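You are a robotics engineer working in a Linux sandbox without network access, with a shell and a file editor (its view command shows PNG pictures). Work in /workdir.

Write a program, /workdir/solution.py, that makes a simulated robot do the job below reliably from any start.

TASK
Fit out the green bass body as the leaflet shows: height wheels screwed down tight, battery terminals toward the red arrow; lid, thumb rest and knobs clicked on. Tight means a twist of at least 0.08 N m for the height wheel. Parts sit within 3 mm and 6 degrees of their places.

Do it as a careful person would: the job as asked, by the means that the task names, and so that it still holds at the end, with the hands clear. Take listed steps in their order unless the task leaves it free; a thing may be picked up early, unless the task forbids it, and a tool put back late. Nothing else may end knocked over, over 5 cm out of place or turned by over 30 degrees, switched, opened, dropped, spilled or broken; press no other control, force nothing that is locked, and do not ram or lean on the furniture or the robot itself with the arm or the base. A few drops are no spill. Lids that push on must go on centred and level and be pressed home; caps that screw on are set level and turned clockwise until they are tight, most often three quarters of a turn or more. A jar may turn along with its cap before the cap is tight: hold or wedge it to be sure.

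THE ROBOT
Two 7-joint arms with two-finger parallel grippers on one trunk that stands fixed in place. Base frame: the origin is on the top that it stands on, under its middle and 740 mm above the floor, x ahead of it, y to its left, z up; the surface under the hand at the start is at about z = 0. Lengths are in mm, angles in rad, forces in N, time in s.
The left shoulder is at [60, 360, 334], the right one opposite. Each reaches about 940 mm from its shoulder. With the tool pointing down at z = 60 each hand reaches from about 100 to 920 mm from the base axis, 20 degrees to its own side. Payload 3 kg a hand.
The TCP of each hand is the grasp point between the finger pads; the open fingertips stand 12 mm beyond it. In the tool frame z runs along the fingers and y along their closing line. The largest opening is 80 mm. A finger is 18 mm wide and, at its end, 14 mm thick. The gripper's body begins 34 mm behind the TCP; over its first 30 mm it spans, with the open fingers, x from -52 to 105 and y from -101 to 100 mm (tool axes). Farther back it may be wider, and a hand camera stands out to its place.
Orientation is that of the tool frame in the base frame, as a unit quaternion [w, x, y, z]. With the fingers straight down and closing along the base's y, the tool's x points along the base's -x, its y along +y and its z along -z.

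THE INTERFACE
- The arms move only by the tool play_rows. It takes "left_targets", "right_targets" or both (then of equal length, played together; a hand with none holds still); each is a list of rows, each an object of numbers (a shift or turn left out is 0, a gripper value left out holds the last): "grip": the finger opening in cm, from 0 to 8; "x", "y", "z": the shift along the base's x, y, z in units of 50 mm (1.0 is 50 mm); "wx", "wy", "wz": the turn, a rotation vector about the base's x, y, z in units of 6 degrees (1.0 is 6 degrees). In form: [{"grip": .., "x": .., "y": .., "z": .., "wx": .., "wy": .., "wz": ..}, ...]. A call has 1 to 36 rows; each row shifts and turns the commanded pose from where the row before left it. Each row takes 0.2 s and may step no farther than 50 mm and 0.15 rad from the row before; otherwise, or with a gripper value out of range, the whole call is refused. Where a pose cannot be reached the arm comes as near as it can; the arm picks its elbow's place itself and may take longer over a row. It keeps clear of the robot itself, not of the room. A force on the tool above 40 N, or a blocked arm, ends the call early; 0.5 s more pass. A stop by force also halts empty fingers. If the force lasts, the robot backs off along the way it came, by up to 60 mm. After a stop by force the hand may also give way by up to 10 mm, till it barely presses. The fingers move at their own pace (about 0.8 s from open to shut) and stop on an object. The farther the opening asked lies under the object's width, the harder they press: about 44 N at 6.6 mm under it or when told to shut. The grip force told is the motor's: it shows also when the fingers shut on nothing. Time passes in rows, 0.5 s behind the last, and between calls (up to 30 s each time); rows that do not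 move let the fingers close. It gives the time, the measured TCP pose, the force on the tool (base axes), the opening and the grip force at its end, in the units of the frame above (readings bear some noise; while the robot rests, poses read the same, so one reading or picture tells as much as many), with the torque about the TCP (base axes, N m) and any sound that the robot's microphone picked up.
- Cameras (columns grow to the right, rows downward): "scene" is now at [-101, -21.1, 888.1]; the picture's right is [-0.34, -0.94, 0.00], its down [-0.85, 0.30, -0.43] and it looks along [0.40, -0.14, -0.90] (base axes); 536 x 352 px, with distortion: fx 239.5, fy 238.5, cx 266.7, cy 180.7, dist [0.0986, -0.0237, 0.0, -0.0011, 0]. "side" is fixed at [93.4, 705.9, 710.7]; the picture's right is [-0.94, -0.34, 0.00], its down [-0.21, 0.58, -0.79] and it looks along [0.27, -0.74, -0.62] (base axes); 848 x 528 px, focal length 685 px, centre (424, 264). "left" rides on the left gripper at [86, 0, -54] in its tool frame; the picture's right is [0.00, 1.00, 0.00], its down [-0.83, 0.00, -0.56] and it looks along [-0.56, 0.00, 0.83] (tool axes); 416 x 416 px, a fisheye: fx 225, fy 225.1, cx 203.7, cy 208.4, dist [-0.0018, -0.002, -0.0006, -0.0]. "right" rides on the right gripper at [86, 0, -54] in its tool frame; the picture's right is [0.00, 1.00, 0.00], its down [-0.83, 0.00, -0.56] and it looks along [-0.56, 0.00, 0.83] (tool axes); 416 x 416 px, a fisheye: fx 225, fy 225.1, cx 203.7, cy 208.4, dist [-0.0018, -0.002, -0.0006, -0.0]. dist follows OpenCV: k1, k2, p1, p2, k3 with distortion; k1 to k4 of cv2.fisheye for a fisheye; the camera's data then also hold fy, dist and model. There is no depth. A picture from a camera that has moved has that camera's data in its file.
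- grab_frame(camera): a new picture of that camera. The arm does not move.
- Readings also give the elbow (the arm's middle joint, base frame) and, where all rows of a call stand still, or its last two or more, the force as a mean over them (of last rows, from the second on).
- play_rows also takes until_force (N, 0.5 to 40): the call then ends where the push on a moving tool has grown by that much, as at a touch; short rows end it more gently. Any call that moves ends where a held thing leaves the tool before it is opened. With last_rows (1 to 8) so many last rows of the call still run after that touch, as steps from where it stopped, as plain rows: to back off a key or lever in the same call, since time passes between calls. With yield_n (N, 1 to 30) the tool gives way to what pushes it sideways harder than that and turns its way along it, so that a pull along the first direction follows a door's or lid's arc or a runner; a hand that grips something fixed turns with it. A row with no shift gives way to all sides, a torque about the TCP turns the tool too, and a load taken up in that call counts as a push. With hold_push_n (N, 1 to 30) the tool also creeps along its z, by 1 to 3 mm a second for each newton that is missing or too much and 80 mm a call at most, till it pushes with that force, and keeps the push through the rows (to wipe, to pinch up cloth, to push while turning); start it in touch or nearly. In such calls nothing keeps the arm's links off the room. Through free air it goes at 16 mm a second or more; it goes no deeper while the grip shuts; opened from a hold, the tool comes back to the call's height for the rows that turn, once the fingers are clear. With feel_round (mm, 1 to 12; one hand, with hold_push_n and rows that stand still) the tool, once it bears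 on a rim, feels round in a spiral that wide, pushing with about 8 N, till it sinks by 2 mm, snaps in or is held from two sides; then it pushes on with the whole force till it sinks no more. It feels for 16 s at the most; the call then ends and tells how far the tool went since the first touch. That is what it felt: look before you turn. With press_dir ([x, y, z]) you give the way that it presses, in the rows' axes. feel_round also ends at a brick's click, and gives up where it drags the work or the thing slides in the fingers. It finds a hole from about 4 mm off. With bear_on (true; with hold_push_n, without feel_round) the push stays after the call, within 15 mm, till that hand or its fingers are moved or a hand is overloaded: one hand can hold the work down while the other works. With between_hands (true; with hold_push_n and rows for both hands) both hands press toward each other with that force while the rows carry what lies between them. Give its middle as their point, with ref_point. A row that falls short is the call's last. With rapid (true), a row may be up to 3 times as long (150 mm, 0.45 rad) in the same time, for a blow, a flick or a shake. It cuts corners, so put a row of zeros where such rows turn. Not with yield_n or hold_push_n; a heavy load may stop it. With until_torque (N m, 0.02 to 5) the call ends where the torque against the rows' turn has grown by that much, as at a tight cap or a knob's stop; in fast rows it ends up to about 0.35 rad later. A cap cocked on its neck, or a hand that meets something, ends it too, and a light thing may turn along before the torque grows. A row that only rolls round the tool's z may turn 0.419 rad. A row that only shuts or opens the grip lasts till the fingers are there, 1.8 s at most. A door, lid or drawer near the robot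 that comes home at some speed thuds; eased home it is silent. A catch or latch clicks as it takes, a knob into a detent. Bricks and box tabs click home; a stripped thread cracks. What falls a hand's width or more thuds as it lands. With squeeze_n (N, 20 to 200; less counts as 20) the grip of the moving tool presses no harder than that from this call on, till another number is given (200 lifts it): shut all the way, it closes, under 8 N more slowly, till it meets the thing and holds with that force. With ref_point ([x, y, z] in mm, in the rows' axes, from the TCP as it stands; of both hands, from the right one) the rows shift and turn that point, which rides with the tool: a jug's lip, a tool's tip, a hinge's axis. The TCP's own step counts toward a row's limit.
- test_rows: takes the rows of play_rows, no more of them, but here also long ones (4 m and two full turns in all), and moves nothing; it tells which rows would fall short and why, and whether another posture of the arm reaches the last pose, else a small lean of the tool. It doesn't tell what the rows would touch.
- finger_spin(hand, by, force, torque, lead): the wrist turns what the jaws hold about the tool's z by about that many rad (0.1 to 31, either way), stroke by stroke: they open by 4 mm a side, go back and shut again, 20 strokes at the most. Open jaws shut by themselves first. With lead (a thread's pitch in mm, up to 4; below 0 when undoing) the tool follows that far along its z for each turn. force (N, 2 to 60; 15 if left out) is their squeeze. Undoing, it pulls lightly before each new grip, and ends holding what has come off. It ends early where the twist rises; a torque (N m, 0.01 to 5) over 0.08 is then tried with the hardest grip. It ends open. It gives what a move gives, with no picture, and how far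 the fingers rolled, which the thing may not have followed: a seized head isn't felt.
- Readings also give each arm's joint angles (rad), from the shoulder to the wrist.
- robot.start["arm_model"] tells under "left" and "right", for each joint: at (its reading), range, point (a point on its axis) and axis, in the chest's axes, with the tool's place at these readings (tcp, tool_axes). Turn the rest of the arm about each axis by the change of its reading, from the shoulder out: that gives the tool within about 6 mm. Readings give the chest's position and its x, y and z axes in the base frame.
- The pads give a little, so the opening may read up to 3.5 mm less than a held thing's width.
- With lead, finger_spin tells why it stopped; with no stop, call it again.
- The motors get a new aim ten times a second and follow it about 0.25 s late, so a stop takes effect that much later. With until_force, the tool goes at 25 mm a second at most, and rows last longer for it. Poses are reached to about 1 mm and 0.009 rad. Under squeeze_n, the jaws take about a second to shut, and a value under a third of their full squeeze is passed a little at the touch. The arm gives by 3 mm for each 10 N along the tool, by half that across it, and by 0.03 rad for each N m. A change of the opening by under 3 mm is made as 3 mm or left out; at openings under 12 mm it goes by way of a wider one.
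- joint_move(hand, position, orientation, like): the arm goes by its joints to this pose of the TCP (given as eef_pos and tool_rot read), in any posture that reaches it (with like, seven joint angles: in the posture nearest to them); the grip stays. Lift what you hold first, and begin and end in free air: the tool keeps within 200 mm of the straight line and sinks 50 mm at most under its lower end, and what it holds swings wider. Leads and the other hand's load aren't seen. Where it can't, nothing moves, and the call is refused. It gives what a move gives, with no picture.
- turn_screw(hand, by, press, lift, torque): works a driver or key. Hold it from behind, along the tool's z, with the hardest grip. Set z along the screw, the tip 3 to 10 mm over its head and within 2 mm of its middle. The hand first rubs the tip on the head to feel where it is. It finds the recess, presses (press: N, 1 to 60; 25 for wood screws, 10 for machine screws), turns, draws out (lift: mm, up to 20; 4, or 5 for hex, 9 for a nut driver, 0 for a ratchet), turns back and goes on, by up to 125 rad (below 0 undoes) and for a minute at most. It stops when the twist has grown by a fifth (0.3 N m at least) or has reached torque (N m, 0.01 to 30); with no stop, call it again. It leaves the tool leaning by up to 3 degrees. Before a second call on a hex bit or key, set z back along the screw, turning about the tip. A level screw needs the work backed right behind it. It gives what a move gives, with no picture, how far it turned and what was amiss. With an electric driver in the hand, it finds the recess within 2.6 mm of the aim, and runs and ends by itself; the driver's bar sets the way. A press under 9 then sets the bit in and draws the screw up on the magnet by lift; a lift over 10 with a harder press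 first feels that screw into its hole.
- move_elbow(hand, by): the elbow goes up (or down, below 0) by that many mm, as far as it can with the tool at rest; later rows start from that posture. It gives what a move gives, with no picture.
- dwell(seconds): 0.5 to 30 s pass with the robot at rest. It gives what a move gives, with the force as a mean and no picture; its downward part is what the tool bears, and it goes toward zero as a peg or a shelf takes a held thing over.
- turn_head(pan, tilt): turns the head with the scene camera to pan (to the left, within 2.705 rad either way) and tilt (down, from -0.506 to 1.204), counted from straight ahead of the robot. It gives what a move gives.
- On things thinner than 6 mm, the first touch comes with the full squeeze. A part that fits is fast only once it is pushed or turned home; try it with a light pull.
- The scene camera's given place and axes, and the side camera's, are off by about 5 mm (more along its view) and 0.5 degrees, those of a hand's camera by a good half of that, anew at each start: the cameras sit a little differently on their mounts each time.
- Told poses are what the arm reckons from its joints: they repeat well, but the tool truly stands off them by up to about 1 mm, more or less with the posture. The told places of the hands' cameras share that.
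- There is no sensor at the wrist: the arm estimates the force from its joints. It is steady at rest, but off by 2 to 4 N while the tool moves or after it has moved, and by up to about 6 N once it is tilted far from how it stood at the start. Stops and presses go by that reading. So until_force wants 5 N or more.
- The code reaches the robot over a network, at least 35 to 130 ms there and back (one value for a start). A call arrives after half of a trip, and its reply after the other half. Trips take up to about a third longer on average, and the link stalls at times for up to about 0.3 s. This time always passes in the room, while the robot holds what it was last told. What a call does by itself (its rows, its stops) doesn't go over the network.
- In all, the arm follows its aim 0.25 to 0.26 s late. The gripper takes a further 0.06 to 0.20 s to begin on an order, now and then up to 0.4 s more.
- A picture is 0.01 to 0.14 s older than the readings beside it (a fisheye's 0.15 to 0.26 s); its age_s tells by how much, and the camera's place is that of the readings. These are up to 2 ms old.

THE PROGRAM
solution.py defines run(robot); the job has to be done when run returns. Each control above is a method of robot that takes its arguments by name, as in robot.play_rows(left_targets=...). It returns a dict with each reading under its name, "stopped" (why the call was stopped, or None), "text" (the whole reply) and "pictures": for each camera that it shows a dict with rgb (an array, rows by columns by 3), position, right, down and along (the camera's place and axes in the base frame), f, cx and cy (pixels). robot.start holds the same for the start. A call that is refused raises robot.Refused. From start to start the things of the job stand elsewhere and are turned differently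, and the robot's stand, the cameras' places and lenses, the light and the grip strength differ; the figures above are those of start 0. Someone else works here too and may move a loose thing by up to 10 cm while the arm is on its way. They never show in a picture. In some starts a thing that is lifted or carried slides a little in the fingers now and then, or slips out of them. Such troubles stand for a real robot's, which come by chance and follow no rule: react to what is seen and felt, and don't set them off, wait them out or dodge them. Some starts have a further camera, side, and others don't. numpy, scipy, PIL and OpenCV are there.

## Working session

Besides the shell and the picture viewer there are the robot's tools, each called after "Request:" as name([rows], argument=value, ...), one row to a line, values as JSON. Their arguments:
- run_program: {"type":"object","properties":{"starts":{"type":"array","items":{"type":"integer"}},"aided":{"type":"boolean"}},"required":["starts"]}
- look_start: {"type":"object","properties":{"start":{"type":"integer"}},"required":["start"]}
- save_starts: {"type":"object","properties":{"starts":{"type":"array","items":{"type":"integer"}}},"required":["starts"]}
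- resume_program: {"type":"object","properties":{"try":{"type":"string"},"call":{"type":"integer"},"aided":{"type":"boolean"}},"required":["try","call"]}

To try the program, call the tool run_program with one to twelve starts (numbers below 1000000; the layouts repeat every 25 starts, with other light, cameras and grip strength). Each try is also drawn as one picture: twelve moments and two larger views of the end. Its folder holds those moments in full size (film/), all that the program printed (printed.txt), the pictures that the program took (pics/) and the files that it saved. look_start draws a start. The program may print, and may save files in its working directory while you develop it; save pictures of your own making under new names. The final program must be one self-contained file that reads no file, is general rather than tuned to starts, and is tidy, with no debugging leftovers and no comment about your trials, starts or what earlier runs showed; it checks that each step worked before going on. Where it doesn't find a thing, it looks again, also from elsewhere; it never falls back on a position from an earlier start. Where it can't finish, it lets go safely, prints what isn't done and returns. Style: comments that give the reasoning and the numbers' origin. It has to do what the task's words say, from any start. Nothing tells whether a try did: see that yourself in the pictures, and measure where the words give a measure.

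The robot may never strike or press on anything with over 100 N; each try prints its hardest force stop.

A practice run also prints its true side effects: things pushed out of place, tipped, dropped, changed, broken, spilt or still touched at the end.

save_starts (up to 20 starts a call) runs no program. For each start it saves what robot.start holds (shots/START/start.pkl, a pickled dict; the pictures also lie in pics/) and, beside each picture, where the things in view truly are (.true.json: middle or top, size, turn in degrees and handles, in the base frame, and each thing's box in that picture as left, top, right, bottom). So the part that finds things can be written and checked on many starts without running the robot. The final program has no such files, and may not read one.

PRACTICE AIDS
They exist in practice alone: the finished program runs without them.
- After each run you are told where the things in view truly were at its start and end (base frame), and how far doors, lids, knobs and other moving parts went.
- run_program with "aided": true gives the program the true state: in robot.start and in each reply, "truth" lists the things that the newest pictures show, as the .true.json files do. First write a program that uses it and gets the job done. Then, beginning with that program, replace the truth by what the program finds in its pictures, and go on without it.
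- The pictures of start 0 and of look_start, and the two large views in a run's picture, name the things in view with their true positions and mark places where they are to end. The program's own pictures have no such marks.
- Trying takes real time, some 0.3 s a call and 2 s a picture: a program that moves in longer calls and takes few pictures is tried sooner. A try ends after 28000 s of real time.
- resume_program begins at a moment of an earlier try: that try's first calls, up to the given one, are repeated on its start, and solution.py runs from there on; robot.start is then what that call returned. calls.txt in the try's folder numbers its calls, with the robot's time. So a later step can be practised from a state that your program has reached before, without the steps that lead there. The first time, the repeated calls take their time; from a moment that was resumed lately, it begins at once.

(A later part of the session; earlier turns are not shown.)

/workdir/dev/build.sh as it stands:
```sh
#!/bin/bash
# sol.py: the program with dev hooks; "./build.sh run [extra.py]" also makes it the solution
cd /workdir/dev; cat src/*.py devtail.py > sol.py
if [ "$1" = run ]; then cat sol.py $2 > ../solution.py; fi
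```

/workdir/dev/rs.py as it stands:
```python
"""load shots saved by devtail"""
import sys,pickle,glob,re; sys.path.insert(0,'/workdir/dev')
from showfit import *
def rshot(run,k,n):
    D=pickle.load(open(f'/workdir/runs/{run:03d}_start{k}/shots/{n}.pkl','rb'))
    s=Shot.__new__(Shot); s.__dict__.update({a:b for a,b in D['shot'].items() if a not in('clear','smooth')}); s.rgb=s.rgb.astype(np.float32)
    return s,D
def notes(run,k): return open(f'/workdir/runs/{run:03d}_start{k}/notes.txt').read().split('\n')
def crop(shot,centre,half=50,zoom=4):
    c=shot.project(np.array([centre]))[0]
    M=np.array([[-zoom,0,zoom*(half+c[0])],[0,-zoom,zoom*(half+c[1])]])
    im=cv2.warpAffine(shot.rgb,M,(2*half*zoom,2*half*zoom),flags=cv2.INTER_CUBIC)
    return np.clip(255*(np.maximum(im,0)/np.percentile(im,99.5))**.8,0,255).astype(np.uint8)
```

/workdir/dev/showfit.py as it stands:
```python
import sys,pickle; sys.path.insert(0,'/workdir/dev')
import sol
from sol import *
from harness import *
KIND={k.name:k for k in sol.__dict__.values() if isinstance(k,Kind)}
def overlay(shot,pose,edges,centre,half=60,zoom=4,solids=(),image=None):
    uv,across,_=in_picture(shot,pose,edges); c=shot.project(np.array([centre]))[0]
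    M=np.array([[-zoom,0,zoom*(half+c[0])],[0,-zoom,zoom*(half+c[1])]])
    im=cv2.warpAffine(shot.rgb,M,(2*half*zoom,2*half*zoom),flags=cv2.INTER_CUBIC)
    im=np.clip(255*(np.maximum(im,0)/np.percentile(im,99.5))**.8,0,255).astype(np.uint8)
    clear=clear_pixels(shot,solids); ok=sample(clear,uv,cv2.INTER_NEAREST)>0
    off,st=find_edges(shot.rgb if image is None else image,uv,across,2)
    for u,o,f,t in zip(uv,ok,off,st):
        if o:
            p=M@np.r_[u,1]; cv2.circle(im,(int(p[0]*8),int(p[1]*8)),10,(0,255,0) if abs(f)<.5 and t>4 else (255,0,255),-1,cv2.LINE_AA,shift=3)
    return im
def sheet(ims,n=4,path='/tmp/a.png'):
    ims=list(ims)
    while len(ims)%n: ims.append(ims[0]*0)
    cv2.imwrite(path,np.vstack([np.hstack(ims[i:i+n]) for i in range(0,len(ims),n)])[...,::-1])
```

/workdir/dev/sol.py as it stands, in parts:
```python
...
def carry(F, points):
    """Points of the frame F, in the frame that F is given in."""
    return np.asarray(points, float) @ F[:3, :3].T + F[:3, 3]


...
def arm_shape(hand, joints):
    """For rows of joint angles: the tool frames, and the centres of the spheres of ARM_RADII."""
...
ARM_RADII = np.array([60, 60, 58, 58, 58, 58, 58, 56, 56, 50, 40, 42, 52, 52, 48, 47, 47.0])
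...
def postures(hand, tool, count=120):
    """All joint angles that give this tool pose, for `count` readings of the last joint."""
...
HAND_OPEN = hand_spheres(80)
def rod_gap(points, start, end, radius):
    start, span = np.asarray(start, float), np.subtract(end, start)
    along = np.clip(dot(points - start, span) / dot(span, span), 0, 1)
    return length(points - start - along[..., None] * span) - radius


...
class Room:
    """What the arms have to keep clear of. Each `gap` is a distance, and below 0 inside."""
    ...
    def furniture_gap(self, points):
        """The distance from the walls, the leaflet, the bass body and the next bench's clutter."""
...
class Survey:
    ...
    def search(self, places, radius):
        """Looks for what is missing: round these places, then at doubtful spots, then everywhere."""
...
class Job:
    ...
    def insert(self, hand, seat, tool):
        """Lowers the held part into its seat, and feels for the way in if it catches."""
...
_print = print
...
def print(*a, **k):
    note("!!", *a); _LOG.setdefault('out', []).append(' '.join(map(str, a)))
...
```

View /tmp/a.png

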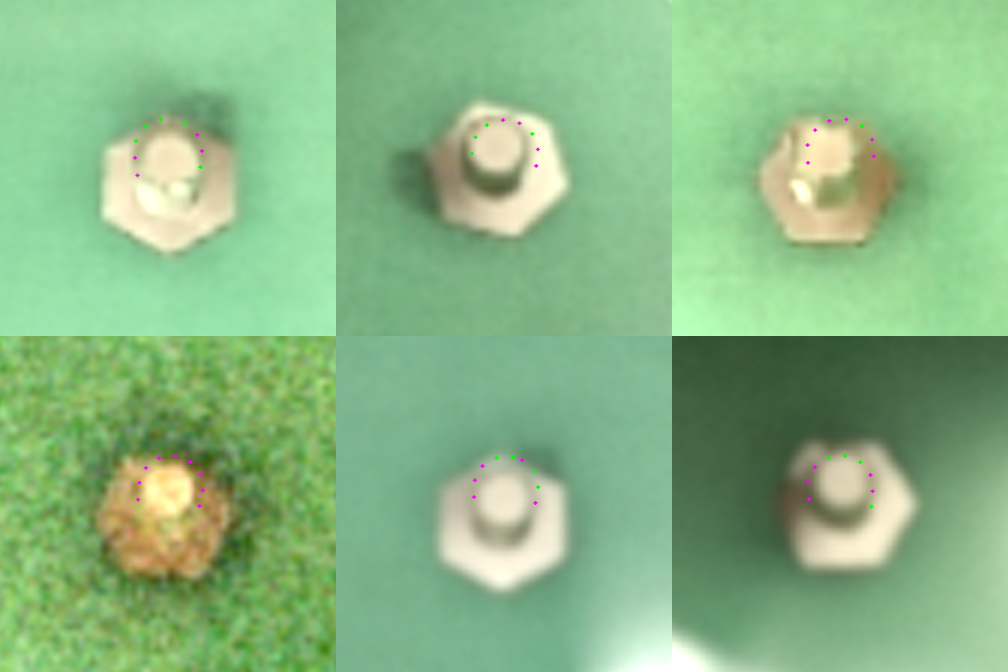

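```bash
cd /workdir/runs; python3 - <<'E'
import re
for k in range(25,37):
    last=0; L=open(f'013_start{k}/spy.txt').read().split('\n'); N=open(f'013_start{k}/notes.txt').read().split('\n')
    for l in L:
        m=re.search(r'stops so far: (\d+), the hardest at (\d+)',l)
        if m and int(m[1])>last:
            last=int(m[1]); n=int(l.split()[0])
            seat=[x for x in N if '] ==' in x and int(x[1:].split()[0])<=n][-1].split('==')[1][:16]
            print(k,seat,m[2],'N',re.sub(r'(left|right) joints allow[^|]*\|','',l).split('| stops so far')[0][:230].replace('_targets','').replace("'",''), '| LIMIT' if 'passed its limit' in l else '')
E
```

```text
25  11 thumb rest t 40 N 421 t=790.4 play_rows {right: 1 rows {}, hold_push_n: 8, feel_round: 3} -> pos [403.3, -173.4, 68.4] F [-0.8, 0.7, -0.6] w 14.0 g 30.9  the right tool went since the first touch: [0.2, 0.6, 0.0]  | LIMIT
25  17 chrome knob  40 N 769 t=1253.6 play_rows {right: 1 rows {}, hold_push_n: 8, feel_round: 3} -> pos [206.7, -107.5, 59.6] F [-0.2, 2.0, -2.4] w 19.2 g 30.7  the right tool went since the first touch: [-2.9, -1.8, -13.7] | heard: snap  | LIMIT
25  17 chrome knob  42 N 775 t=1258.8 play_rows {right: 1 rows {"z": -0.026}, until_force: 40} -> pos [206.9, -107.2, 57.3] F [0.4, 3.6, -0.8] w 19.2 g 31.2  stops so far: 3, the hardest at 42 N | stopped in row 1 (right hand): the force on  | LIMIT
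25  17 chrome knob  47 N 778 t=1261.3 play_rows {right: 1 rows {"z": -0.026}, until_force: 40} -> pos [206.9, -107.2, 57.3] F [0.5, 2.5, -1.4] w 19.2 g 31.4  stops so far: 4, the hardest at 47 N | stopped in row 1 (right hand): the force on  | LIMIT
25  17 chrome knob  47 N 781 t=1263.9 play_rows {right: 1 rows {"z": -0.026}, until_force: 40} -> pos [206.9, -107.2, 57.3] F [1.2, 4.3, -3.0] w 19.2 g 31.6  stops so far: 5, the hardest at 47 N | stopped in row 1 (right hand): the force on  | LIMIT
28  1 pad things 19 40 N 102 t=178.0 play_rows {right: 14 rows {"x": -0.04, "y": -0.068}} -> pos [580.0, -517.3, 23.5] F [-1.9, -0.8, 3.8] w 0.0 g 0.1  stops so far: 1, the hardest at 40 N | stopped in row 14 (right hand): the force on the too | LIMIT
28  17 chrome knob  48 N 660 t=1118.7 play_rows {right: 1 rows {}, hold_push_n: 8, feel_round: 3} -> pos [207.2, -107.8, 60.5] F [0.5, 0.6, 1.2] w 19.1 g 39.5  the right tool went since the first touch: [-2.6, -3.5, -12.1] | heard: snap  | LIMIT
28  17 chrome knob  48 N 665 t=1123.0 play_rows {right: 1 rows {"z": -0.026}, until_force: 40} -> pos [207.2, -107.8, 60.5] F [-0.5, 2.2, 1.6] w 19.1 g 40.2  stops so far: 3, the hardest at 48 N | stopped in row 1 (right hand): the force on  | LIMIT
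28  17 chrome knob  48 N 669 t=1126.2 play_rows {right: 1 rows {"z": -0.026}, until_force: 40} -> pos [207.2, -107.9, 60.5] F [0.0, 2.6, 2.6] w 19.1 g 39.9  stops so far: 4, the hardest at 48 N | stopped in row 1 (right hand): the force on t | LIMIT
28  17 chrome knob  48 N 673 t=1129.4 play_rows {right: 1 rows {"z": -0.026}, until_force: 40} -> pos [207.2, -107.9, 60.5] F [-0.3, 0.9, 5.8] w 19.1 g 39.6  stops so far: 5, the hardest at 48 N | stopped in row 1 (right hand): the force on  | LIMIT
29  3 pickup things 40 N 268 t=432.4 joint_move {hand: right, position: [128.85, -515.32, 73.6], orientation: [-0.06, 0.74, -0.66, -0.07], like: [-0.75, 0.23, -0.6, 2.8, -2.71, -0.36, -0.31]} -> pos [355.4, -226.9, 65.2] F [0.5, 0.4, 2.2] w 79.6 | LIMIT
32  17 chrome knob  40 N 678 t=1189.0 play_rows {right: 1 rows {}, hold_push_n: 8, feel_round: 3} -> pos [207.0, -108.4, 57.4] F [-1.1, -1.3, 6.1] w 19.2 g 36.0  the right tool went since the first touch: [-1.6, -2.1, -14.1] | heard: snap  | LIMIT
32  17 chrome knob  42 N 682 t=1192.3 play_rows {right: 1 rows {"z": -0.026}, until_force: 40} -> pos [207.1, -108.4, 57.4] F [-1.2, -0.2, 3.9] w 19.2 g 35.6  stops so far: 2, the hardest at 42 N | stopped in row 1 (right hand): the force on | LIMIT
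32  17 chrome knob  42 N 685 t=1194.8 play_rows {right: 1 rows {"z": -0.026}, until_force: 40} -> pos [207.1, -108.4, 57.4] F [-0.7, -0.7, 5.9] w 19.2 g 36.2  stops so far: 3, the hardest at 42 N | stopped in row 1 (right hand): the force on | LIMIT
32  17 chrome knob  44 N 688 t=1197.3 play_rows {right: 1 rows {"z": -0.026}, until_force: 40} -> pos [207.1, -108.4, 57.4] F [-1.5, -1.3, 7.8] w 19.2 g 35.6  stops so far: 4, the hardest at 44 N | stopped in row 1 (right hand): the force on | LIMIT
32  17 chrome knob  44 N 691 t=1199.8 play_rows {right: 1 rows {"z": -0.026}, until_force: 40} -> pos [207.1, -108.4, 57.4] F [-0.3, 1.1, 2.8] w 19.2 g 35.7  stops so far: 5, the hardest at 44 N | stopped in row 1 (right hand): the force on  | LIMIT
32  17 chrome knob  44 N 693 t=1201.5 play_rows {right: 1 rows {"grip": 3.12}} -> pos [207.0, -108.7, 57.4] F [-2.2, -0.5, 6.8] w 31.3 g 0.0  stops so far: 6, the hardest at 44 N | stopped in row 1 (right hand): the force on the tool passed it | LIMIT
34  5 height wheel  40 N 350 t=639.2 finger_spin {hand: left, by: 31, force: 15, torque: 0.15, lead: 1.5} -> pos [327.0, 196.3, 65.6] F [-0.4, -0.6, 2.9] w 10.0 g 0.3 stops so far: 1, the hardest at 40 N | stopped: the force on the tool passed | LIMIT
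35  5 height wheel  40 N 359 t=756.2 finger_spin {hand: right, by: 31, force: 15, torque: 0.15, lead: 1.5} -> pos [278.1, -52.2, 57.6] F [-2.3, 0.0, -1.1] w 34.9 g 0.0 stops so far: 1, the hardest at 40 N | stopped: the force on the tool passe | LIMIT
35  10 saddle thing 40 N 515 t=947.5 joint_move {hand: left, position: [576.66, 110.05, 90.93], orientation: [0.13, 0.87, -0.37, 0.3], like: [-0.1, 0.59, 0.41, 2.41, -0.41, -0.4, -3.35]} -> pos [615.5, 299.2, 216.9] F [0.2, 1.4, -0.2] w 80.0 g 0 | LIMIT
35  10 saddle thing 40 N 516 t=948.6 joint_move {hand: left, position: [576.66, 110.05, 90.93], orientation: [0.13, 0.87, -0.37, 0.3], like: [-0.1, 0.59, 0.41, 2.41, -0.41, -0.4, -3.35]} -> pos [618.7, 288.6, 206.4] F [1.0, 1.1, -1.2] w 80.0 g 0 | LIMIT
```

```bash
cd /workdir/runs; awk '/== 3 /{f=1} f' 013_start29/notes.txt | cut -c1-140 | head -34; grep -E "^(26[3-9]) " 013_start29/spy.txt | sed -E 's/(left|right) joints allow[^|]*//' | cut -c1-330; echo; awk '/== 3 /{f=1} f' 013_start36/notes.txt | cut -c1-140 | head -20
```

```text
[267 t=430 s50] == 3 pickup things 19
[267 t=430 s50] plan pickup [ 128. -508.] right awkward cost 4.8 yaw 97 lean 10 open 52
[268 t=432 s50] STOP joint_move stops so far: 1, the hardest at 40 N | stopped (right hand): the force on the tool passed its limit at 40 N 
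[268 t=432 s50] !! pickup: the right arm was stopped: stopped (right hand): the force on the tool passed its limit at 40 N (the readings are
[269 t=434 s50] plan pickup [ 128. -508.] right awkward cost 4.6 yaw 97 lean 10 open 52
[272 t=439 s51] find_again pickup 1.52 [-0.13 -0.21] -0.23
[276 t=445 s51] grip pickup 37.80 26.70
[280 t=453 s51] set [ 392.05 -464.46] -0.25
[282 t=456 s51] plan pickup [ 392. -464.] right plain cost 3.0 yaw -84 lean -0 open 52
[286 t=462 s52] find_again pickup 1.72 [-0.17 -0.07] 0.16
[290 t=466 s53] find_again pickup 1.72 [ 0.05 -0.18] 0.06
[292 t=469 s53] grip pickup 37.70 26.60
[294 t=470 s54] held pickup [ 0.07 -0.18] 0.81 free [ 0.41 -0.18  0.  ] -0.42 0.83
[295 t=472 s54] !! pickup: no clear way for the right arm
[298 t=480 s54] set [ 411.82 -504.58] 0.00
[300 t=483 s54] plan pickup [ 412. -505.] right awkward cost 2.6 yaw -84 lean -0 open 52
[304 t=486 s55] find_again pickup 1.60 [ 0.63 -0.35] -0.10
[308 t=493 s55] grip pickup 37.80 27.50
[312 t=502 s55] set [ 411.82 -504.58] -0.30
[314 t=505 s55] plan pickup [ 412. -505.] right awkward cost 2.6 yaw -84 lean -0 open 52
[318 t=508 s56] find_again pickup 1.60 [ 0.18 -0.46] -0.09
[322 t=515 s56] grip pickup 37.80 27.10
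[326 t=524 s56] set [ 411.82 -504.58] -0.10
[328 t=527 s56] plan pickup [ 412. -505.] right awkward cost 2.6 yaw -84 lean -0 open 52
[332 t=530 s57] find_again pickup 1.61 [-0.12  0.05] -0.17
[336 t=537 s57] grip pickup 37.80 26.90
[340 t=546 s57] set [ 411.82 -504.58] -0.10
[342 t=548 s57] plan pickup [ 412. -505.] right awkward cost 2.6 yaw -84 lean -0 open 52
[346 t=552 s58] find_again pickup 1.60 [ 0.01 -0.41] -0.23
[350 t=558 s58] grip pickup 37.80 27.10
[354 t=568 s58] set [ 411.82 -504.58] -0.20
[356 t=570 s58] plan pickup [ 412. -505.] right awkward cost 2.6 yaw -84 lean -0 open 52
[360 t=574 s59] find_again pickup 1.60 [-0.21 -0.35] -0.04
[364 t=580 s59] grip pickup 37.80 26.90
263 t=425.4 play_rows {'right_targets': '1 rows {"grip": 4.97}'} -> pos [274.3, -73.5, 58.3] F [0.5, -1.2, 0.0] w 49.8 g 0.0 
264 t=427.2 play_rows {'right_targets': '6 rows {"z": 0.212}'} -> pos [274.2, -73.8, 122.2] F [0.3, -2.2, 0.2] w 49.8 g 0.0 
265 t=428.4 play_rows {'right_targets': '3 rows {"x": -0.402, "y": 0.002, "grip": 8.0}'} -> pos [214.1, -73.1, 122.0] F [0.4, -1.2, -0.8] w 79.8 g 0.0 
266 t=429.6 dwell {'seconds': 0.6} -> pos [214.4, -73.1, 121.9] F [0.4, -0.9, -0.9] w 79.8 g 0.1 
267 t=429.6 grab_frame {'camera': 'right'} ->  
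268 t=432.4 joint_move {'hand': 'right', 'position': [128.85, -515.32, 73.6], 'orientation': [-0.06, 0.74, -0.66, -0.07], 'like': [-0.75, 0.23, -0.6, 2.8, -2.71, -0.36, -0.31]} -> pos [355.4, -226.9, 65.2] F [0.5, 0.4, 2.2] w 79.6 g 0.0 dq 1.78 stops so far: 1, the hardest at 40 N | stopped (right hand): the force on the tool pa
269 t=434.2 play_rows {'right_targets': '6 rows {"z": 0.19}'} -> pos [355.4, -226.4, 121.9] F [-0.2, -2.3, 0.8] w 79.8 g 0.1 | stops so far: 1, the hardest at 40 N

[165 t=251 s41] == 3 pickup things 19
[165 t=251 s41] plan pickup [ 560. -550.] right awkward cost 3.5 yaw 128 lean -12 open 52
[169 t=258 s42] find_again pickup 1.54 [-0.39 -0.18] -0.05
[173 t=264 s42] grip pickup 37.70 32.20
[177 t=272 s42] set [ 535.92 -503.68] 0.03
[179 t=274 s42] plan pickup [ 536. -504.] right plain cost 2.0 yaw 128 lean -0 open 52
[183 t=278 s43] find_again pickup 1.56 [ 0.3  -0.12] -0.36
[187 t=280 s44] find_again pickup 1.52 [-0.26  0.07] 0.02
[189 t=283 s44] grip pickup 37.70 31.70
[191 t=284 s45] held pickup [0.62 0.03] 0.70 free [0.76 0.04 1.01] 0.20 0.72
[192 t=286 s45] !! pickup: no clear way for the right arm
[195 t=294 s45] set [ 535.92 -503.68] -0.43
[197 t=296 s45] plan pickup [ 536. -504.] right awkward cost 2.5 yaw 128 lean -0 open 52
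[201 t=299 s46] find_again pickup 1.39 [0.37 0.36] -0.32
[205 t=306 s46] grip pickup 37.70 31.80
[209 t=315 s46] set [ 535.92 -503.68] 0.20
[211 t=317 s46] plan pickup [ 536. -504.] right awkward cost 2.5 yaw 127 lean -0 open 52
[215 t=320 s47] find_again pickup 1.39 [0.25 0.92] -0.02
[219 t=327 s47] grip pickup 37.70 31.80
[223 t=335 s47] set [ 535.92 -503.68] 0.10
```

```bash
cd /workdir/runs; grep -E "^(51[0-8]) " 013_start35/spy.txt | sed -E 's/(left|right) joints allow[^|]*//' | cut -c1-300; grep -E "^\[(50[5-9]|51[0-9]) " 013_start35/notes.txt | cut -c1-140; echo; grep -E "^(34[6-9]|35[0-2]) " 013_start34/spy.txt | sed -E 's/(left|right) joints allow[^|]*//' | cut -c1-420;  grep -E "^(35[6-9]|360) " 013_start35/spy.txt | sed -E 's/(left|right) joints allow[^|]*//' | cut -c1-420; grep -h " spin " 013_start*/notes.txt | cut -d' ' -f5- | cut -c1-100 | sed -E 's/\[ ?[-0-9.]+ +[-0-9.]+ +([-0-9.]+) *\]/\1/' | awk '{printf "%s %s %s; ", $1, $3 $4 $5, $NF}'
```

```text
510 t=940.1 play_rows {'right_targets': '4 rows {"z": 0.208}'} -> pos [334.1, -52.2, 122.2] F [-1.0, 0.4, -2.6] w 26.7 g 0.0 | stops so far: 1, the hardest at 40 N
511 t=941.6 play_rows {'right_targets': '2 rows {"x": -0.598, "y": 0.006, "grip": 8.0}'} -> pos [275.6, -51.5, 122.3] F [-3.0, -1.3, -0.8] w 80.0 g 0.1 | stops so far: 1, the hardest at 40 N
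512 t=942.8 dwell {'seconds': 0.6} -> pos [275.6, -51.6, 122.3] F [-2.9, -1.2, -0.9] w 80.0 g 0.0 stops so far: 1, the hardest at 40 N
513 t=942.8 grab_frame {'camera': 'right'} ->  
514 t=944.8 joint_move {'hand': 'right', 'position': [388.89, -360.94, 340.55], 'orientation': [0.0, 0.89, -0.45, -0.0], 'like': [-0.0, -0.71, 0.0, 2.7, 0.0, 1.15, -2.2]} -> pos [389.1, -360.8, 340.6] F [-1.9, -2.2, -2.1] w 80.0 g 0.2 dq 0.01 stops so far: 1, the hardest at 40 N
515 t=947.5 joint_move {'hand': 'left', 'position': [576.66, 110.05, 90.93], 'orientation': [0.13, 0.87, -0.37, 0.3], 'like': [-0.1, 0.59, 0.41, 2.41, -0.41, -0.4, -3.35]} -> pos [615.5, 299.2, 216.9] F [0.2, 1.4, -0.2] w 80.0 g 0.1 dq 0.79 stops so far: 2, the hardest at 40 N | stopped (left hand):
516 t=948.6 joint_move {'hand': 'left', 'position': [576.66, 110.05, 90.93], 'orientation': [0.13, 0.87, -0.37, 0.3], 'like': [-0.1, 0.59, 0.41, 2.41, -0.41, -0.4, -3.35]} -> pos [618.7, 288.6, 206.4] F [1.0, 1.1, -1.2] w 80.0 g 0.0 dq 0.73 stops so far: 3, the hardest at 40 N | stopped (left hand):
517 t=950.5 joint_move {'hand': 'left', 'position': [576.66, 110.05, 65.93], 'orientation': [0.13, 0.87, -0.37, 0.3], 'like': [-0.04, 0.65, 0.34, 2.38, -0.42, -0.44, -3.35]} -> pos [576.8, 109.5, 66.3] F [2.9, -0.1, -0.4] w 80.0 g 0.1 dq 0.06 stops so far: 3, the hardest at 40 N
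518 t=951.7 dwell {'seconds': 0.6} -> pos [389.1, -360.3, 340.5] F [-2.8, -1.3, -3.3] w 80.0 g 0.0 stops so far: 3, the hardest at 40 N
[507 t=935 s120] held saddle [-0.96  0.65] 0.47 free [0.02 0.68 0.78] -4.16 0.62
[508 t=938 s120] down 0.46 [ 0.08 -0.24] [-0.3 -2.1 -1.6] True
[508 t=938 s120] in at [ 0.08 -0.24] yaw 180.00
[513 t=943 s121] SEATED saddle [ 0.12 -0.02  0.05] -0.38 0.72
[513 t=943 s121] == 10 saddle things 18
[513 t=943 s121] plan saddle [598.  88.] left awkward cost 5.0 yaw 133 lean -38 open 30
[515 t=948 s121] STOP joint_move stops so far: 2, the hardest at 40 N | stopped (left hand): the force on the tool passed its limit at 40 N 
[515 t=948 s121] !! saddle: the left arm was stopped: stopped (left hand): the force on the tool passed its limit at 40 N (the readings are 
[515 t=948 s121] plan saddle [598.  88.] left awkward cost 4.7 yaw 133 lean -38 open 30
[516 t=949 s121] STOP joint_move stops so far: 3, the hardest at 40 N | stopped (left hand): the force on the tool passed its limit at 40 N 
[516 t=949 s121] !! saddle: the left arm was stopped: stopped (left hand): the force on the tool passed its limit at 40 N (the readings are 
[516 t=949 s121] plan saddle [598.  88.] left awkward cost 4.7 yaw 133 lean -38 open 30
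[519 t=952 s122] find_again saddle 1.30 [-0.92 -1.44] 0.51

346 t=537.4 dwell {'seconds': 0.6} -> pos [389.0, -360.6, 339.9] F [0.6, 0.8, -0.8] w 79.6 g 0.1 
347 t=537.4 grab_frame {'camera': 'left'} ->  
348 t=541.8 play_rows {'left_targets': '19 rows {"z": -0.024}', 'until_force': 7} -> pos [328.4, 197.1, 62.8] F [0.1, -2.1, 1.8] w 21.6 g 37.9 | stopped in row 19 (left hand): the force on the tool changed by as much as was asked; the commanded pose now lies on the row's line, as far along as the tool got
349 t=604.7 finger_spin {'hand': 'left', 'by': 31, 'force': 15, 'torque': 0.15, 'lead': 1.5} -> pos [327.7, 197.5, 62.4] F [0.0, -0.2, 0.8] w 34.6 g 0.1 fingers rolled: 19.897 | strokes: 7
350 t=639.2 finger_spin {'hand': 'left', 'by': 31, 'force': 15, 'torque': 0.15, 'lead': 1.5} -> pos [327.0, 196.3, 65.6] F [-0.4, -0.6, 2.9] w 10.0 g 0.3 stops so far: 1, the hardest at 40 N | stopped: the force on the tool passed its limit at 40 N (the readings are from after the stop); the commanded pose is now the measured one | fingers rolled: 5.55 | strokes: 4
351 t=641.2 play_rows {'left_targets': '1 rows {"grip": 3.36}'} -> pos [327.2, 196.0, 65.6] F [0.4, -0.6, -0.3] w 33.4 g 0.1 | stops so far: 1, the hardest at 40 N
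352 t=642.8 play_rows {'left_targets': '5 rows {"z": 0.224}'} -> pos [327.3, 196.4, 121.1] F [0.2, -1.1, -1.3] w 33.4 g 0.0 | stops so far: 1, the hardest at 40 N
356 t=649.4 grab_frame {'camera': 'right'} ->  
357 t=654.0 play_rows {'right_targets': '19 rows {"z": -0.024}', 'until_force': 7} -> pos [279.0, -52.1, 62.9] F [-0.1, -3.3, -1.8] w 21.6 g 43.5 | stopped in row 19 (right hand): the force on the tool changed by as much as was asked; the commanded pose now lies on the row's line, as far along as the tool got
358 t=716.5 finger_spin {'hand': 'right', 'by': 31, 'force': 15, 'torque': 0.15, 'lead': 1.5} -> pos [278.1, -52.0, 59.2] F [-1.0, -0.7, -1.9] w 34.9 g 0.0 fingers rolled: 17.279 | strokes: 7
359 t=756.2 finger_spin {'hand': 'right', 'by': 31, 'force': 15, 'torque': 0.15, 'lead': 1.5} -> pos [278.1, -52.2, 57.6] F [-2.3, 0.0, -1.1] w 34.9 g 0.0 stops so far: 1, the hardest at 40 N | stopped: the force on the tool passed its limit at 40 N (the readings are from after the stop); the commanded pose is now the measured one | fingers rolled: 7.679 | strokes: 4
360 t=757.0 play_rows {'right_targets': '1 rows {"grip": 3.36}'} -> pos [278.2, -52.2, 57.7] F [-2.3, 0.1, -1.1] w 34.9 g 0.0 | stops so far: 1, the hardest at 40 N
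1.08 35.00 35.00; 0.28 twistatthe 34.80; 2.14 34.70 34.70; -0.26 twistatthe 33.90; 1.58 34.70 34.70; -0.12 twistatthe 35.00; 0.7 35.00 35.00; 1.2 twistatthe 34.70; -0.14 34.70 34.70; 0.16 twistatthe 34.70; 1.5 35.10 35.10; 0.6 twistatthe 34.70; 1.3 35.30 35.30; 0.8 twistatthe 35.10; 1.54 34.90 34.90; 0.24 twistatthe 35.10; 2.86 34.60 34.60; 2.86 twistatthe 34.70; 2.12 34.60 34.60; 1.92 twistatthe 34.70; 2.66 34.70 34.70; 1.56 twistatthe 34.70; 1.68 33.90 33.90; -0.52 twistatthe 34.80; -0.28 34.80 34.80; -0.08 twistatthe 55.20; 0.17 35.10 35.10; 1.47 twistatthe 35.10; 2.59 35.20 35.20; 1.69 twistatthe 34.80; 4.8 34.60 34.60; 8. forceonthe the; 3.47 34.60 34.60; 3.37 twistatthe 34.60; 0.84 34.90 34.90; -0.76 forceonthe the; 
```

```bash
cd /workdir/runs; ls 013_start29; sed -n '266,269p' 013_start29/calls.txt | cut -c1-300; cat > /tmp/j1.py <<'E'
import sys; sys.path.insert(0,'/workdir/dev')
from rs import *
import ast
def like(k,n):
    for l in open(f'/workdir/runs/013_start{k}/spy.txt'):
        if l.startswith(f'{n} '): return np.array(ast.literal_eval(l[l.index('{'):l.index('}')+1])['like'])
s,D=rshot(13,29,50); room=Room(); room.body=D['body']; room.leaflet=D['leaflet']
q1=like(29,268); c=postures('right',s.tool); 
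for l in open('/workdir/runs/013_start29/spy.txt'):
    if 'joint_move' in l and 240<int(l.split()[0])<268: qq=np.array(ast.literal_eval(l[l.index('{'):l.index('}')+1])['like'])
q0=c[np.abs(c-qq).max(1).argmin()]; sol._print(q0,q1)
way=np.linspace(q0,q1,16); T,_=arm_shape('right',way)
for q,t in zip(way,T): sol._print(t[:3,3].round(),t[:3,2],np.abs(q-q1).max().round(2))
s,D=rshot(13,35,121); room.body=D['body']; room.leaflet=D['leaflet']; sol._print(room.body[:3,3],room.leaflet)
q1=like(35,515)
for l in open('/workdir/runs/013_start35/spy.txt'):
    if 'joint_move' in l and "'left'" in l and int(l.split()[0])<515 and 'REFUSED' not in l: q0=np.array(ast.literal_eval(l[l.index('{'):l.index('}')+1])['like'])
sol._print(q0,q1)
way=np.linspace(q0,q1,16); T,L=arm_shape('left',way)
for q,t,l in zip(way,T,L): sol._print(t[:3,3].round(),t[:3,2],np.abs(q-q1).max().round(2),(room.furniture_gap(carry(t,HAND_OPEN[:,:3]))-HAND_OPEN[:,3]).min().round(),(room.furniture_gap(l)-ARM_RADII).min().round())
E
python3 /tmp/j1.py
```

```text
calls.txt
film
film.png
notes.txt
pics
printed.txt
shots
solution.py
spy.txt
state0.pkl
state1.pkl
state2.pkl
state3.pkl
266 429.6 s dwell
267 429.7 s grab_frame
268 432.4 s joint_move
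269 434.2 s play_rows
[ 1.21 -0.18 -0.16  2.96 -0.08  0.34 -2.04] [-0.75  0.23 -0.6   2.8  -2.71 -0.36 -0.31]
[214. -73. 121.] [ 0.    0.01 -1.  ] 2.63
[260. -91. 120.] [ 0.07  0.01 -1.  ] 2.45
[ 300. -115.  118.] [ 0.12  0.   -0.99] 2.28
[ 334. -146.  115.] [ 0.16 -0.   -0.99] 2.1
[ 362. -180.  112.] [ 0.2  -0.01 -0.98] 1.93
[ 381. -219.  108.] [ 0.22 -0.02 -0.98] 1.75
[ 392. -260.  104.] [ 0.23 -0.03 -0.97] 1.58
[ 394. -301.   99.] [ 0.23 -0.03 -0.97] 1.4
[ 388. -343.   93.] [ 0.23 -0.03 -0.97] 1.23
[ 372. -383.   87.] [ 0.21 -0.03 -0.98] 1.05
[ 348. -419.   82.] [ 0.18 -0.02 -0.98] 0.88
[ 316. -451.   77.] [ 0.15  0.   -0.99] 0.7
[ 277. -478.   73.] [ 0.11  0.03 -0.99] 0.53
[ 232. -498.   71.] [ 0.07  0.07 -1.  ] 0.35
[ 182. -510.   71.] [ 0.03  0.12 -0.99] 0.18
[ 129. -513.   73.] [-0.02  0.18 -0.98] 0.0
[ 325.41 -172.69   -0.02] [-207.07  210.93]
[-0.61 -0.71  0.    2.7  -0.    1.15 -1.93] [-0.1   0.59  0.41  2.41 -0.41 -0.4  -3.35]
[330. 549. 340.] [ 0.  0. -1.] 1.55 167.0 172.0
[361. 551. 329.] [ 0.01  0.05 -1.  ] 1.45 156.0 171.0
[393. 548. 316.] [ 0.03  0.1  -0.99] 1.34 143.0 170.0
[426. 539. 302.] [ 0.06  0.13 -0.99] 1.24 129.0 169.0
[458. 526. 286.] [ 0.1   0.16 -0.98] 1.14 114.0 168.0
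[489. 507. 269.] [ 0.14  0.17 -0.98] 1.03 100.0 168.0
[518. 482. 251.] [ 0.18  0.16 -0.97] 0.93 89.0 167.0
[543. 452. 231.] [ 0.23  0.14 -0.96] 0.83 85.0 166.0
[565. 417. 211.] [ 0.28  0.11 -0.95] 0.72 58.0 154.0
[583. 378. 191.] [ 0.32  0.06 -0.94] 0.62 39.0 145.0
[595. 336. 171.] [ 0.36 -0.01 -0.93] 0.52 28.0 140.0
[602. 291. 151.] [ 0.39 -0.08 -0.92] 0.41 26.0 139.0
[603. 245. 133.] [ 0.41 -0.17 -0.89] 0.31 31.0 142.0
[598. 197. 117.] [ 0.43 -0.26 -0.87] 0.21 43.0 149.0
[588. 151. 103.] [ 0.43 -0.36 -0.83] 0.1 62.0 159.0
[573. 106.  91.] [ 0.42 -0.45 -0.79] 0.0 26.0 163.0
```

```bash
cd /workdir/runs; cat > /tmp/j2.py <<'E'
import sys; sys.path.insert(0,'/workdir/dev')
from rs import *
import ast
rows=[]
for k in range(25,37):
    prev=None
    for l in open(f'/workdir/runs/013_start{k}/spy.txt'):
        if ' joint_move ' in l and 'REFUSED' not in l and 'stopped' not in l:
            a=ast.literal_eval(l[l.index('{'):l.index('}')+1]); t=float(re.search(r't=([\d.]+)',l)[1]); q=np.array(a['like']); dq=float(re.search(r'dq ([\d.]+)',l)[1])
            if prev and prev[0]==a['hand']:
                way=np.linspace(prev[1],q,30); P=arm_shape(a['hand'],way)[0][:,:3,3]
                dev=rod_gap(P,P[0],P[-1]+1e-3,0).max(); sink=min(P[0,2],P[-1,2])-P[:,2].min()
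                rows.append((k,int(l.split()[0]),t-prev[2],dq,dev,sink,*np.abs(q-prev[1])))
            prev=(a['hand'],q,t)
        else: prev=None
r=np.array(rows); m=r[:,6:].max(1); sol._print(len(r))
res=r[:,2]-(0.8+1.3*m)
sol._print(np.percentile(res,[0,5,25,50,75,90,95,100]))
for j in range(7):
    s=r[:,6:].argmax(1)==j
    if s.sum()>3: sol._print(j,s.sum(),np.polyfit(m[s],r[s,2],1))
for x in r[np.argsort(-res)][:14]: sol._print(x)
E
python3 /tmp/j2.py; grep -h " joint_move " 013_start*/spy.txt | grep -v stopped | grep -o "dq [0-9.]*" | awk '{b=int($2*10); h[b]++} END{for(b in h) print b/10, h[b]}' | sort -n | tr '\n' ';'
```

```text
311
[-0.11 -0.02  0.04  0.15  0.37  0.79  0.86  2.01]
0 104 [1.48 1.03]
1 31 [1.37 1.05]
2 21 [1.43 1.08]
3 40 [1.96 0.76]
4 21 [1.33 0.86]
5 13 [1.3 0.9]
6 81 [1.28 0.95]
[ 31.   854.     3.9    0.03  31.31   0.     0.07   0.82   0.     0.11   0.45   0.29   0.84]
[ 25.   727.     2.7    0.06  50.45   0.     0.69   0.06   0.24   0.05   0.09   0.01   0.28]
[ 27.   150.     2.6    0.02  43.58   3.02   0.38   0.44   0.4    0.63   0.37   0.28   0.52]
[ 25.   414.     2.4    0.02  15.91   0.     0.36   0.31   0.01   0.48   0.05   0.17   0.11]
[ 32.   415.     2.5    0.01  14.53   0.     0.57   0.04   0.1    0.06   0.05   0.01   0.42]
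[ 33.   352.     2.5    0.01  19.58   4.84   0.03   0.45   0.57   0.57   0.51   0.23   0.42]
[ 25.   214.     2.2    0.01  21.93   0.66   0.21   0.08   0.35   0.16   0.22   0.08   0.21]
[ 35.   701.     1.8    0.     0.27   0.     0.     0.06   0.01   0.     0.05   0.06   0.05]
[ 33.   545.     2.6    0.04  47.74   0.     0.54   0.68   0.15   0.58   0.1    0.09   0.55]
[ 34.   191.     2.3    0.01  21.52   0.     0.45   0.24   0.03   0.37   0.     0.12   0.42]
[ 27.   556.     2.3    0.04  17.59   0.     0.45   0.44   0.     0.01   0.     0.43   0.  ]
[ 28.   555.     2.6    0.04  43.54   0.     0.69   0.42   0.06   0.55   0.03   0.13   0.6 ]
[ 28.   529.     2.4    0.04  25.74   0.     0.48   0.52   0.05   0.33   0.03   0.19   0.54]
[ 31.   764.     2.4    0.01  11.31   0.     0.26   0.53   0.26   0.55   0.08   0.01   0.05]
0 1571;0.1 98;0.2 15;0.3 2;0.4 3;0.5 1;0.6 1;0.7 1;
```

```bash
cd /workdir/dev; cat > /tmp/e1.py <<'E'

def _experiment(robot):
    def jm(hand, q, pos=None):
        T = arm_shape(hand, np.array(q))[0][0]
        x, y, z, w = Rotation.from_matrix(T[:3, :3]).as_quat().tolist()
        t0 = robot.t
        r = robot.joint_move(hand=hand, position=T[:3, 3].tolist(), orientation=[w, x, y, z], like=list(map(float, q)))
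        _print(hand, 'dt', round(r['time_s'] - t0, 1), r[hand + '_eef_pos'], r[hand + '_tool_rot'], r[hand + '_joint angles'], (r['stopped'] or '')[:50])
    body = np.mean([t['centre'] for t in robot.start['truth'] if 'pad' in t['name']], 0)
    if body[0] < 300:
        jm('left', [-0.61, -0.71, 0, 2.7, 0, 1.15, -1.93])
        jm('left', [-0.1, 0.59, 0.41, 2.41, -0.41, -0.4, -3.35])
    else:
        jm('left', [-0.61, -0.71, 0, 2.7, 0, 1.15, -1.93])
        jm('right', [1.21, -0.18, -0.16, 2.9, -0.08, 0.34, -2.04])
        jm('right', [1.21, -0.18, -0.16, 2.96, -0.08, 0.34, -2.04])
        jm('right', [-0.75, 0.23, -0.6, 2.8, -2.71, -0.36, -0.31])
E
./build.sh run /tmp/e1.py
```

```text
(no output)
```

Request:
run_program(starts=[35,29], aided=true)

```text
start 35: the program ran to its end; ended at 7 s after 2 calls; force stops 0; side effects: none; picture: runs/014_start35/film.png
truly, at the start (base frame, mm): pickup pad middle [141.0, -568.0, 6.0], turned 155.0 degrees; soapbar pickup middle [335.0, -616.0, 10.0], turned 116.0 degrees; pickup pad middle [375.0, -535.0, 6.0], turned -100.0 degrees; soapbar pickup middle [221.0, -458.0, 10.0], turned -114.0 degrees; bridge bar middle [632.0, 257.0, 6.0], turned -23.0 degrees; saddle middle [175.0, 280.0, 8.0], turned -14.0 degrees; saddle middle [555.0, 205.0, 8.0], turned 120.0 degrees; saddle middle [183.0, 236.0, 8.0], turned -4.0 degrees; saddle middle [596.0, 88.0, 8.0], turned -136.0 degrees; tailpiece middle [376.0, 302.0, 7.0], turned -163.0 degrees; nine-volt battery middle [49.0, -216.0, 9.0], turned -78.0 degrees; height wheel middle [221.0, 166.0, 4.0], turned -87.0 degrees; height wheel middle [439.0, 110.0, 4.0], turned 25.0 degrees; battery lid middle [235.0, -585.0, 7.0], turned 93.0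 degrees; wooden thumb rest middle [135.0, 143.0, 8.0], turned -168.0 degrees; black knurled knob middle [457.0, 170.0, 9.0], turned -165.0 degrees
truly, at the end (base frame, mm): pickup pad middle [141.0, -568.0, 6.0], turned 155.0 degrees; soapbar pickup middle [335.0, -616.0, 10.0], turned 116.0 degrees; pickup pad middle [375.0, -535.0, 6.0], turned -100.0 degrees; soapbar pickup middle [221.0, -458.0, 10.0], turned -114.0 degrees; bridge bar middle [632.0, 257.0, 6.0], turned -23.0 degrees; saddle middle [175.0, 280.0, 8.0], turned -14.0 degrees; saddle middle [555.0, 205.0, 8.0], turned 120.0 degrees; saddle middle [183.0, 236.0, 8.0], turned -4.0 degrees; saddle middle [596.0, 88.0, 8.0], turned -136.0 degrees; tailpiece middle [376.0, 302.0, 7.0], turned -163.0 degrees; nine-volt battery middle [49.0, -216.0, 9.0], turned -78.0 degrees; height wheel middle [221.0, 166.0, 4.0], turned -87.0 degrees; height wheel middle [439.0, 110.0, 4.0], turned 25.0 degrees; battery lid middle [235.0, -585.0, 7.0], turned 93.0 degrees; wooden thumb rest middle [135.0, 143.0, 8.0], turned -168.0 degrees; black knurled knob middle [457.0, 170.0, 9.0], turned -165.0 degrees
left dt 3.8 [329.7, 548.8, 339.2] [-0.001, 0.613, 0.79, 0.0] [-0.599, -0.709, -0.01, 2.7, -0.009, 1.15, -1.922] 
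left dt 2.9 [573.0, 105.8, 91.2] [0.132, 0.868, -0.375, 0.298] [-0.101, 0.588, 0.412, 2.412, -0.41, -0.398, -3.351] 
done None troubles 0 sim 6.7 real 6 []

start 29: the program ran to its end; ended at 13 s after 4 calls; force stops 0; side effects: none; picture: runs/014_start29/film.png
truly, at the start (base frame, mm): pickup pad middle [408.0, -430.0, 6.0], turned -111.0 degrees; soapbar pickup middle [407.0, -524.0, 10.0], turned 35.0 degrees; pickup pad middle [305.0, -468.0, 6.0], turned -117.0 degrees; soapbar pickup middle [128.0, -509.0, 10.0], turned 7.0 degrees; bridge bar middle [399.0, 158.0, 6.0], turned -94.0 degrees; saddle middle [283.0, 315.0, 8.0], turned 88.0 degrees; saddle middle [64.0, 117.0, 8.0], turned 22.0 degrees; saddle middle [246.0, 164.0, 8.0], turned -6.0 degrees; saddle middle [320.0, 357.0, 8.0], turned 168.0 degrees; tailpiece middle [541.0, 181.0, 7.0], turned 175.0 degrees; nine-volt battery middle [186.0, -618.0, 9.0], turned 122.0 degrees; height wheel middle [229.0, 217.0, 4.0], turned 49.0 degrees; height wheel middle [232.0, 280.0, 4.0], turned -116.0 degrees; battery lid middle [317.0, -563.0, 7.0], turned 111.0 degrees; wooden thumb rest middle [421.0, 258.0, 8.0], turned -173.0 degrees; black knurled knob middle [295.0, 212.0, 9.0], turned 87.0 degrees
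truly, at the end (base frame, mm): pickup pad middle [408.0, -430.0, 6.0], turned -111.0 degrees; soapbar pickup middle [407.0, -524.0, 10.0], turned 35.0 degrees; pickup pad middle [305.0, -468.0, 6.0], turned -117.0 degrees; soapbar pickup middle [128.0, -509.0, 10.0], turned 7.0 degrees; bridge bar middle [399.0, 158.0, 6.0], turned -94.0 degrees; saddle middle [283.0, 315.0, 8.0], turned 88.0 degrees; saddle middle [64.0, 117.0, 8.0], turned 22.0 degrees; saddle middle [246.0, 164.0, 8.0], turned -6.0 degrees; saddle middle [320.0, 357.0, 8.0], turned 168.0 degrees; tailpiece middle [541.0, 181.0, 7.0], turned 175.0 degrees; nine-volt battery middle [186.0, -618.0, 9.0], turned 122.0 degrees; height wheel middle [229.0, 217.0, 4.0], turned 49.0 degrees; height wheel middle [232.0, 280.0, 4.0], turned -116.0 degrees; battery lid middle [317.0, -563.0, 7.0], turned 111.0 degrees; wooden thumb rest middle [421.0, 258.0, 8.0], turned -173.0 degrees; black knurled knob middle [295.0, 212.0, 9.0], turned 87.0 degrees
left dt 3.4 [329.7, 548.8, 339.5] [0.002, 0.614, 0.79, 0.001] [-0.6, -0.71, -0.01, 2.702, -0.005, 1.148, -1.927] 
right dt 4.0 [233.3, -43.4, 143.2] [-0.036, 0.999, 0.011, 0.019] [1.183, -0.18, -0.129, 2.901, -0.059, 0.339, -2.054] 
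right dt 0.9 [216.7, -69.8, 123.7] [-0.01, 1.0, 0.012, 0.005] [1.18, -0.178, -0.124, 2.962, -0.065, 0.335, -2.049] 
right dt 4.4 [129.0, -513.6, 73.6] [-0.061, 0.742, -0.664, -0.064] [-0.714, 0.234, -0.651, 2.806, -2.672, -0.365, -0.363] 
done None troubles 0 sim 12.7 real 10 []
```

```bash
cd /workdir/runs; grep -E "left" 013_start35/spy.txt | awk '$1<518' | grep -E "joint_move|left_targets" | tail -7 | sed -E 's/(left|right) joints allow[^|]*//' | cut -c1-260;  grep -E "joint_move" 013_start29/spy.txt | awk '$1<273' | tail -5 | cut -c1-260; ls 013_start35/film 013_start35/pics | head -20; cat 013_start35/pics/$(ls 013_start35/pics | grep json | sed -n 5p) | head -c 600
```

```text
423 t=835.7 play_rows {'left_targets': '1 rows {"grip": 2.69}'} -> pos [296.0, -52.3, 78.7] F [2.3, 0.8, -0.6] w 27.1 g 0.1 | stops so far: 1, the hardest at 40 N
424 t=837.1 play_rows {'left_targets': '4 rows {"z": 0.214}'} -> pos [295.6, -52.2, 121.6] F [2.1, 0.8, -0.6] w 27.1 g 0.0 | stops so far: 1, the hardest at 40 N
425 t=838.3 play_rows {'left_targets': '3 rows {"x": -0.4, "y": -0.002, "grip": 8.0}'} -> pos [235.3, -52.9, 121.7] F [2.5, 1.4, -1.3] w 80.0 g 0.0 | stops so far: 1, the hardest at 40 N
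428 t=842.9 joint_move {'hand': 'left', 'position': [330.27, 549.04, 339.47], 'orientation': [-0.0, 0.61, 0.79, -0.0], 'like': [-0.61, -0.71, 0.0, 2.7, -0.0, 1.15, -1.93]} -> pos [329.6, 549.4, 339.4] F [1.8, 1.5, -0.8] w 80.0 g 0.1 dq 0.01 stops so far: 1, th
515 t=947.5 joint_move {'hand': 'left', 'position': [576.66, 110.05, 90.93], 'orientation': [0.13, 0.87, -0.37, 0.3], 'like': [-0.1, 0.59, 0.41, 2.41, -0.41, -0.4, -3.35]} -> pos [615.5, 299.2, 216.9] F [0.2, 1.4, -0.2] w 80.0 g 0.1 dq 0.79 stops so far: 2, th
516 t=948.6 joint_move {'hand': 'left', 'position': [576.66, 110.05, 90.93], 'orientation': [0.13, 0.87, -0.37, 0.3], 'like': [-0.1, 0.59, 0.41, 2.41, -0.41, -0.4, -3.35]} -> pos [618.7, 288.6, 206.4] F [1.0, 1.1, -1.2] w 80.0 g 0.0 dq 0.73 stops so far: 3, th
517 t=950.5 joint_move {'hand': 'left', 'position': [576.66, 110.05, 65.93], 'orientation': [0.13, 0.87, -0.37, 0.3], 'like': [-0.04, 0.65, 0.34, 2.38, -0.42, -0.44, -3.35]} -> pos [576.8, 109.5, 66.3] F [2.9, -0.1, -0.4] w 80.0 g 0.1 dq 0.06 stops so far: 3, 
241 t=382.5 joint_move {'hand': 'right', 'position': [436.71, -566.13, 80.19], 'orientation': [0.0, 0.46, 0.89, 0.0], 'like': [-0.16, 0.21, -0.3, 2.63, 0.2, 0.32, 0.31]} -> pos [436.3, -565.9, 80.0] F [-0.3, -2.3, 1.0] w 79.8 g 0.0 dq 0.01 
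253 t=394.7 joint_move {'hand': 'right', 'position': [430.9, -410.69, 130.26], 'orientation': [-0.0, 0.07, 1.0, -0.0], 'like': [0.15, -0.09, -0.29, 2.81, -0.06, 0.41, 0.05]} -> pos [430.2, -410.4, 130.0] F [-0.1, -0.2, 1.1] w 37.7 g 27.1 dq 0.12 
254 t=398.3 joint_move {'hand': 'right', 'position': [215.25, -72.94, 122.26], 'orientation': [0.0, 1.0, -0.0, -0.0], 'like': [1.25, -0.18, -0.2, 2.96, -0.1, 0.36, -1.99]} -> pos [215.8, -72.8, 122.1] F [1.1, -1.6, 0.1] w 37.7 g 27.4 dq 0.07 
268 t=432.4 joint_move {'hand': 'right', 'position': [128.85, -515.32, 73.6], 'orientation': [-0.06, 0.74, -0.66, -0.07], 'like': [-0.75, 0.23, -0.6, 2.8, -2.71, -0.36, -0.31]} -> pos [355.4, -226.9, 65.2] F [0.5, 0.4, 2.2] w 79.6 g 0.0 dq 1.78 stops so far: 1
270 t=438.2 joint_move {'hand': 'right', 'position': [128.85, -515.32, 73.6], 'orientation': [-0.06, 0.74, -0.66, -0.07], 'like': [-0.75, 0.23, -0.6, 2.8, -2.71, -0.36, -0.31]} -> pos [128.7, -515.5, 73.7] F [0.7, -1.2, 0.0] w 79.8 g 0.0 dq 0.08 stops so far: 
013_start35/film:
00_0s.png
01_25s.png
02_62s.png
03_104s.png
04_184s.png
05_259s.png
06_420s.png
07_716s.png
08_931s.png
09_1088s.png
10_1278s.png
11_1490s.png

013_start35/pics:
000_left.json
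000_left.png
000_right.json
000_right.png
000_scene.json
{"position": [-95.2, -0.1, 890.0], "right": [-0.0013, -1.0, 0.0], "down": [-0.891, 0.0012, -0.4539], "along": [0.4539, -0.0006, -0.891], "f": 226.1, "cx": 266.7, "cy": 180.7, "fy": 225.2, "dist": [0.0986, -0.0237, 0.0, -0.0011, 0], "model": "radial", "age_s": 0.078}
```

```bash
cd /workdir/dev; cat > /tmp/e1.py <<'E'

def _experiment(robot):
    r = robot.start
    _print({k: r[k] for k in r if k.startswith(('left_', 'right_'))}); _print(r['text'][-400:])
E
./build.sh run /tmp/e1.py
```

```text
(no output)
```

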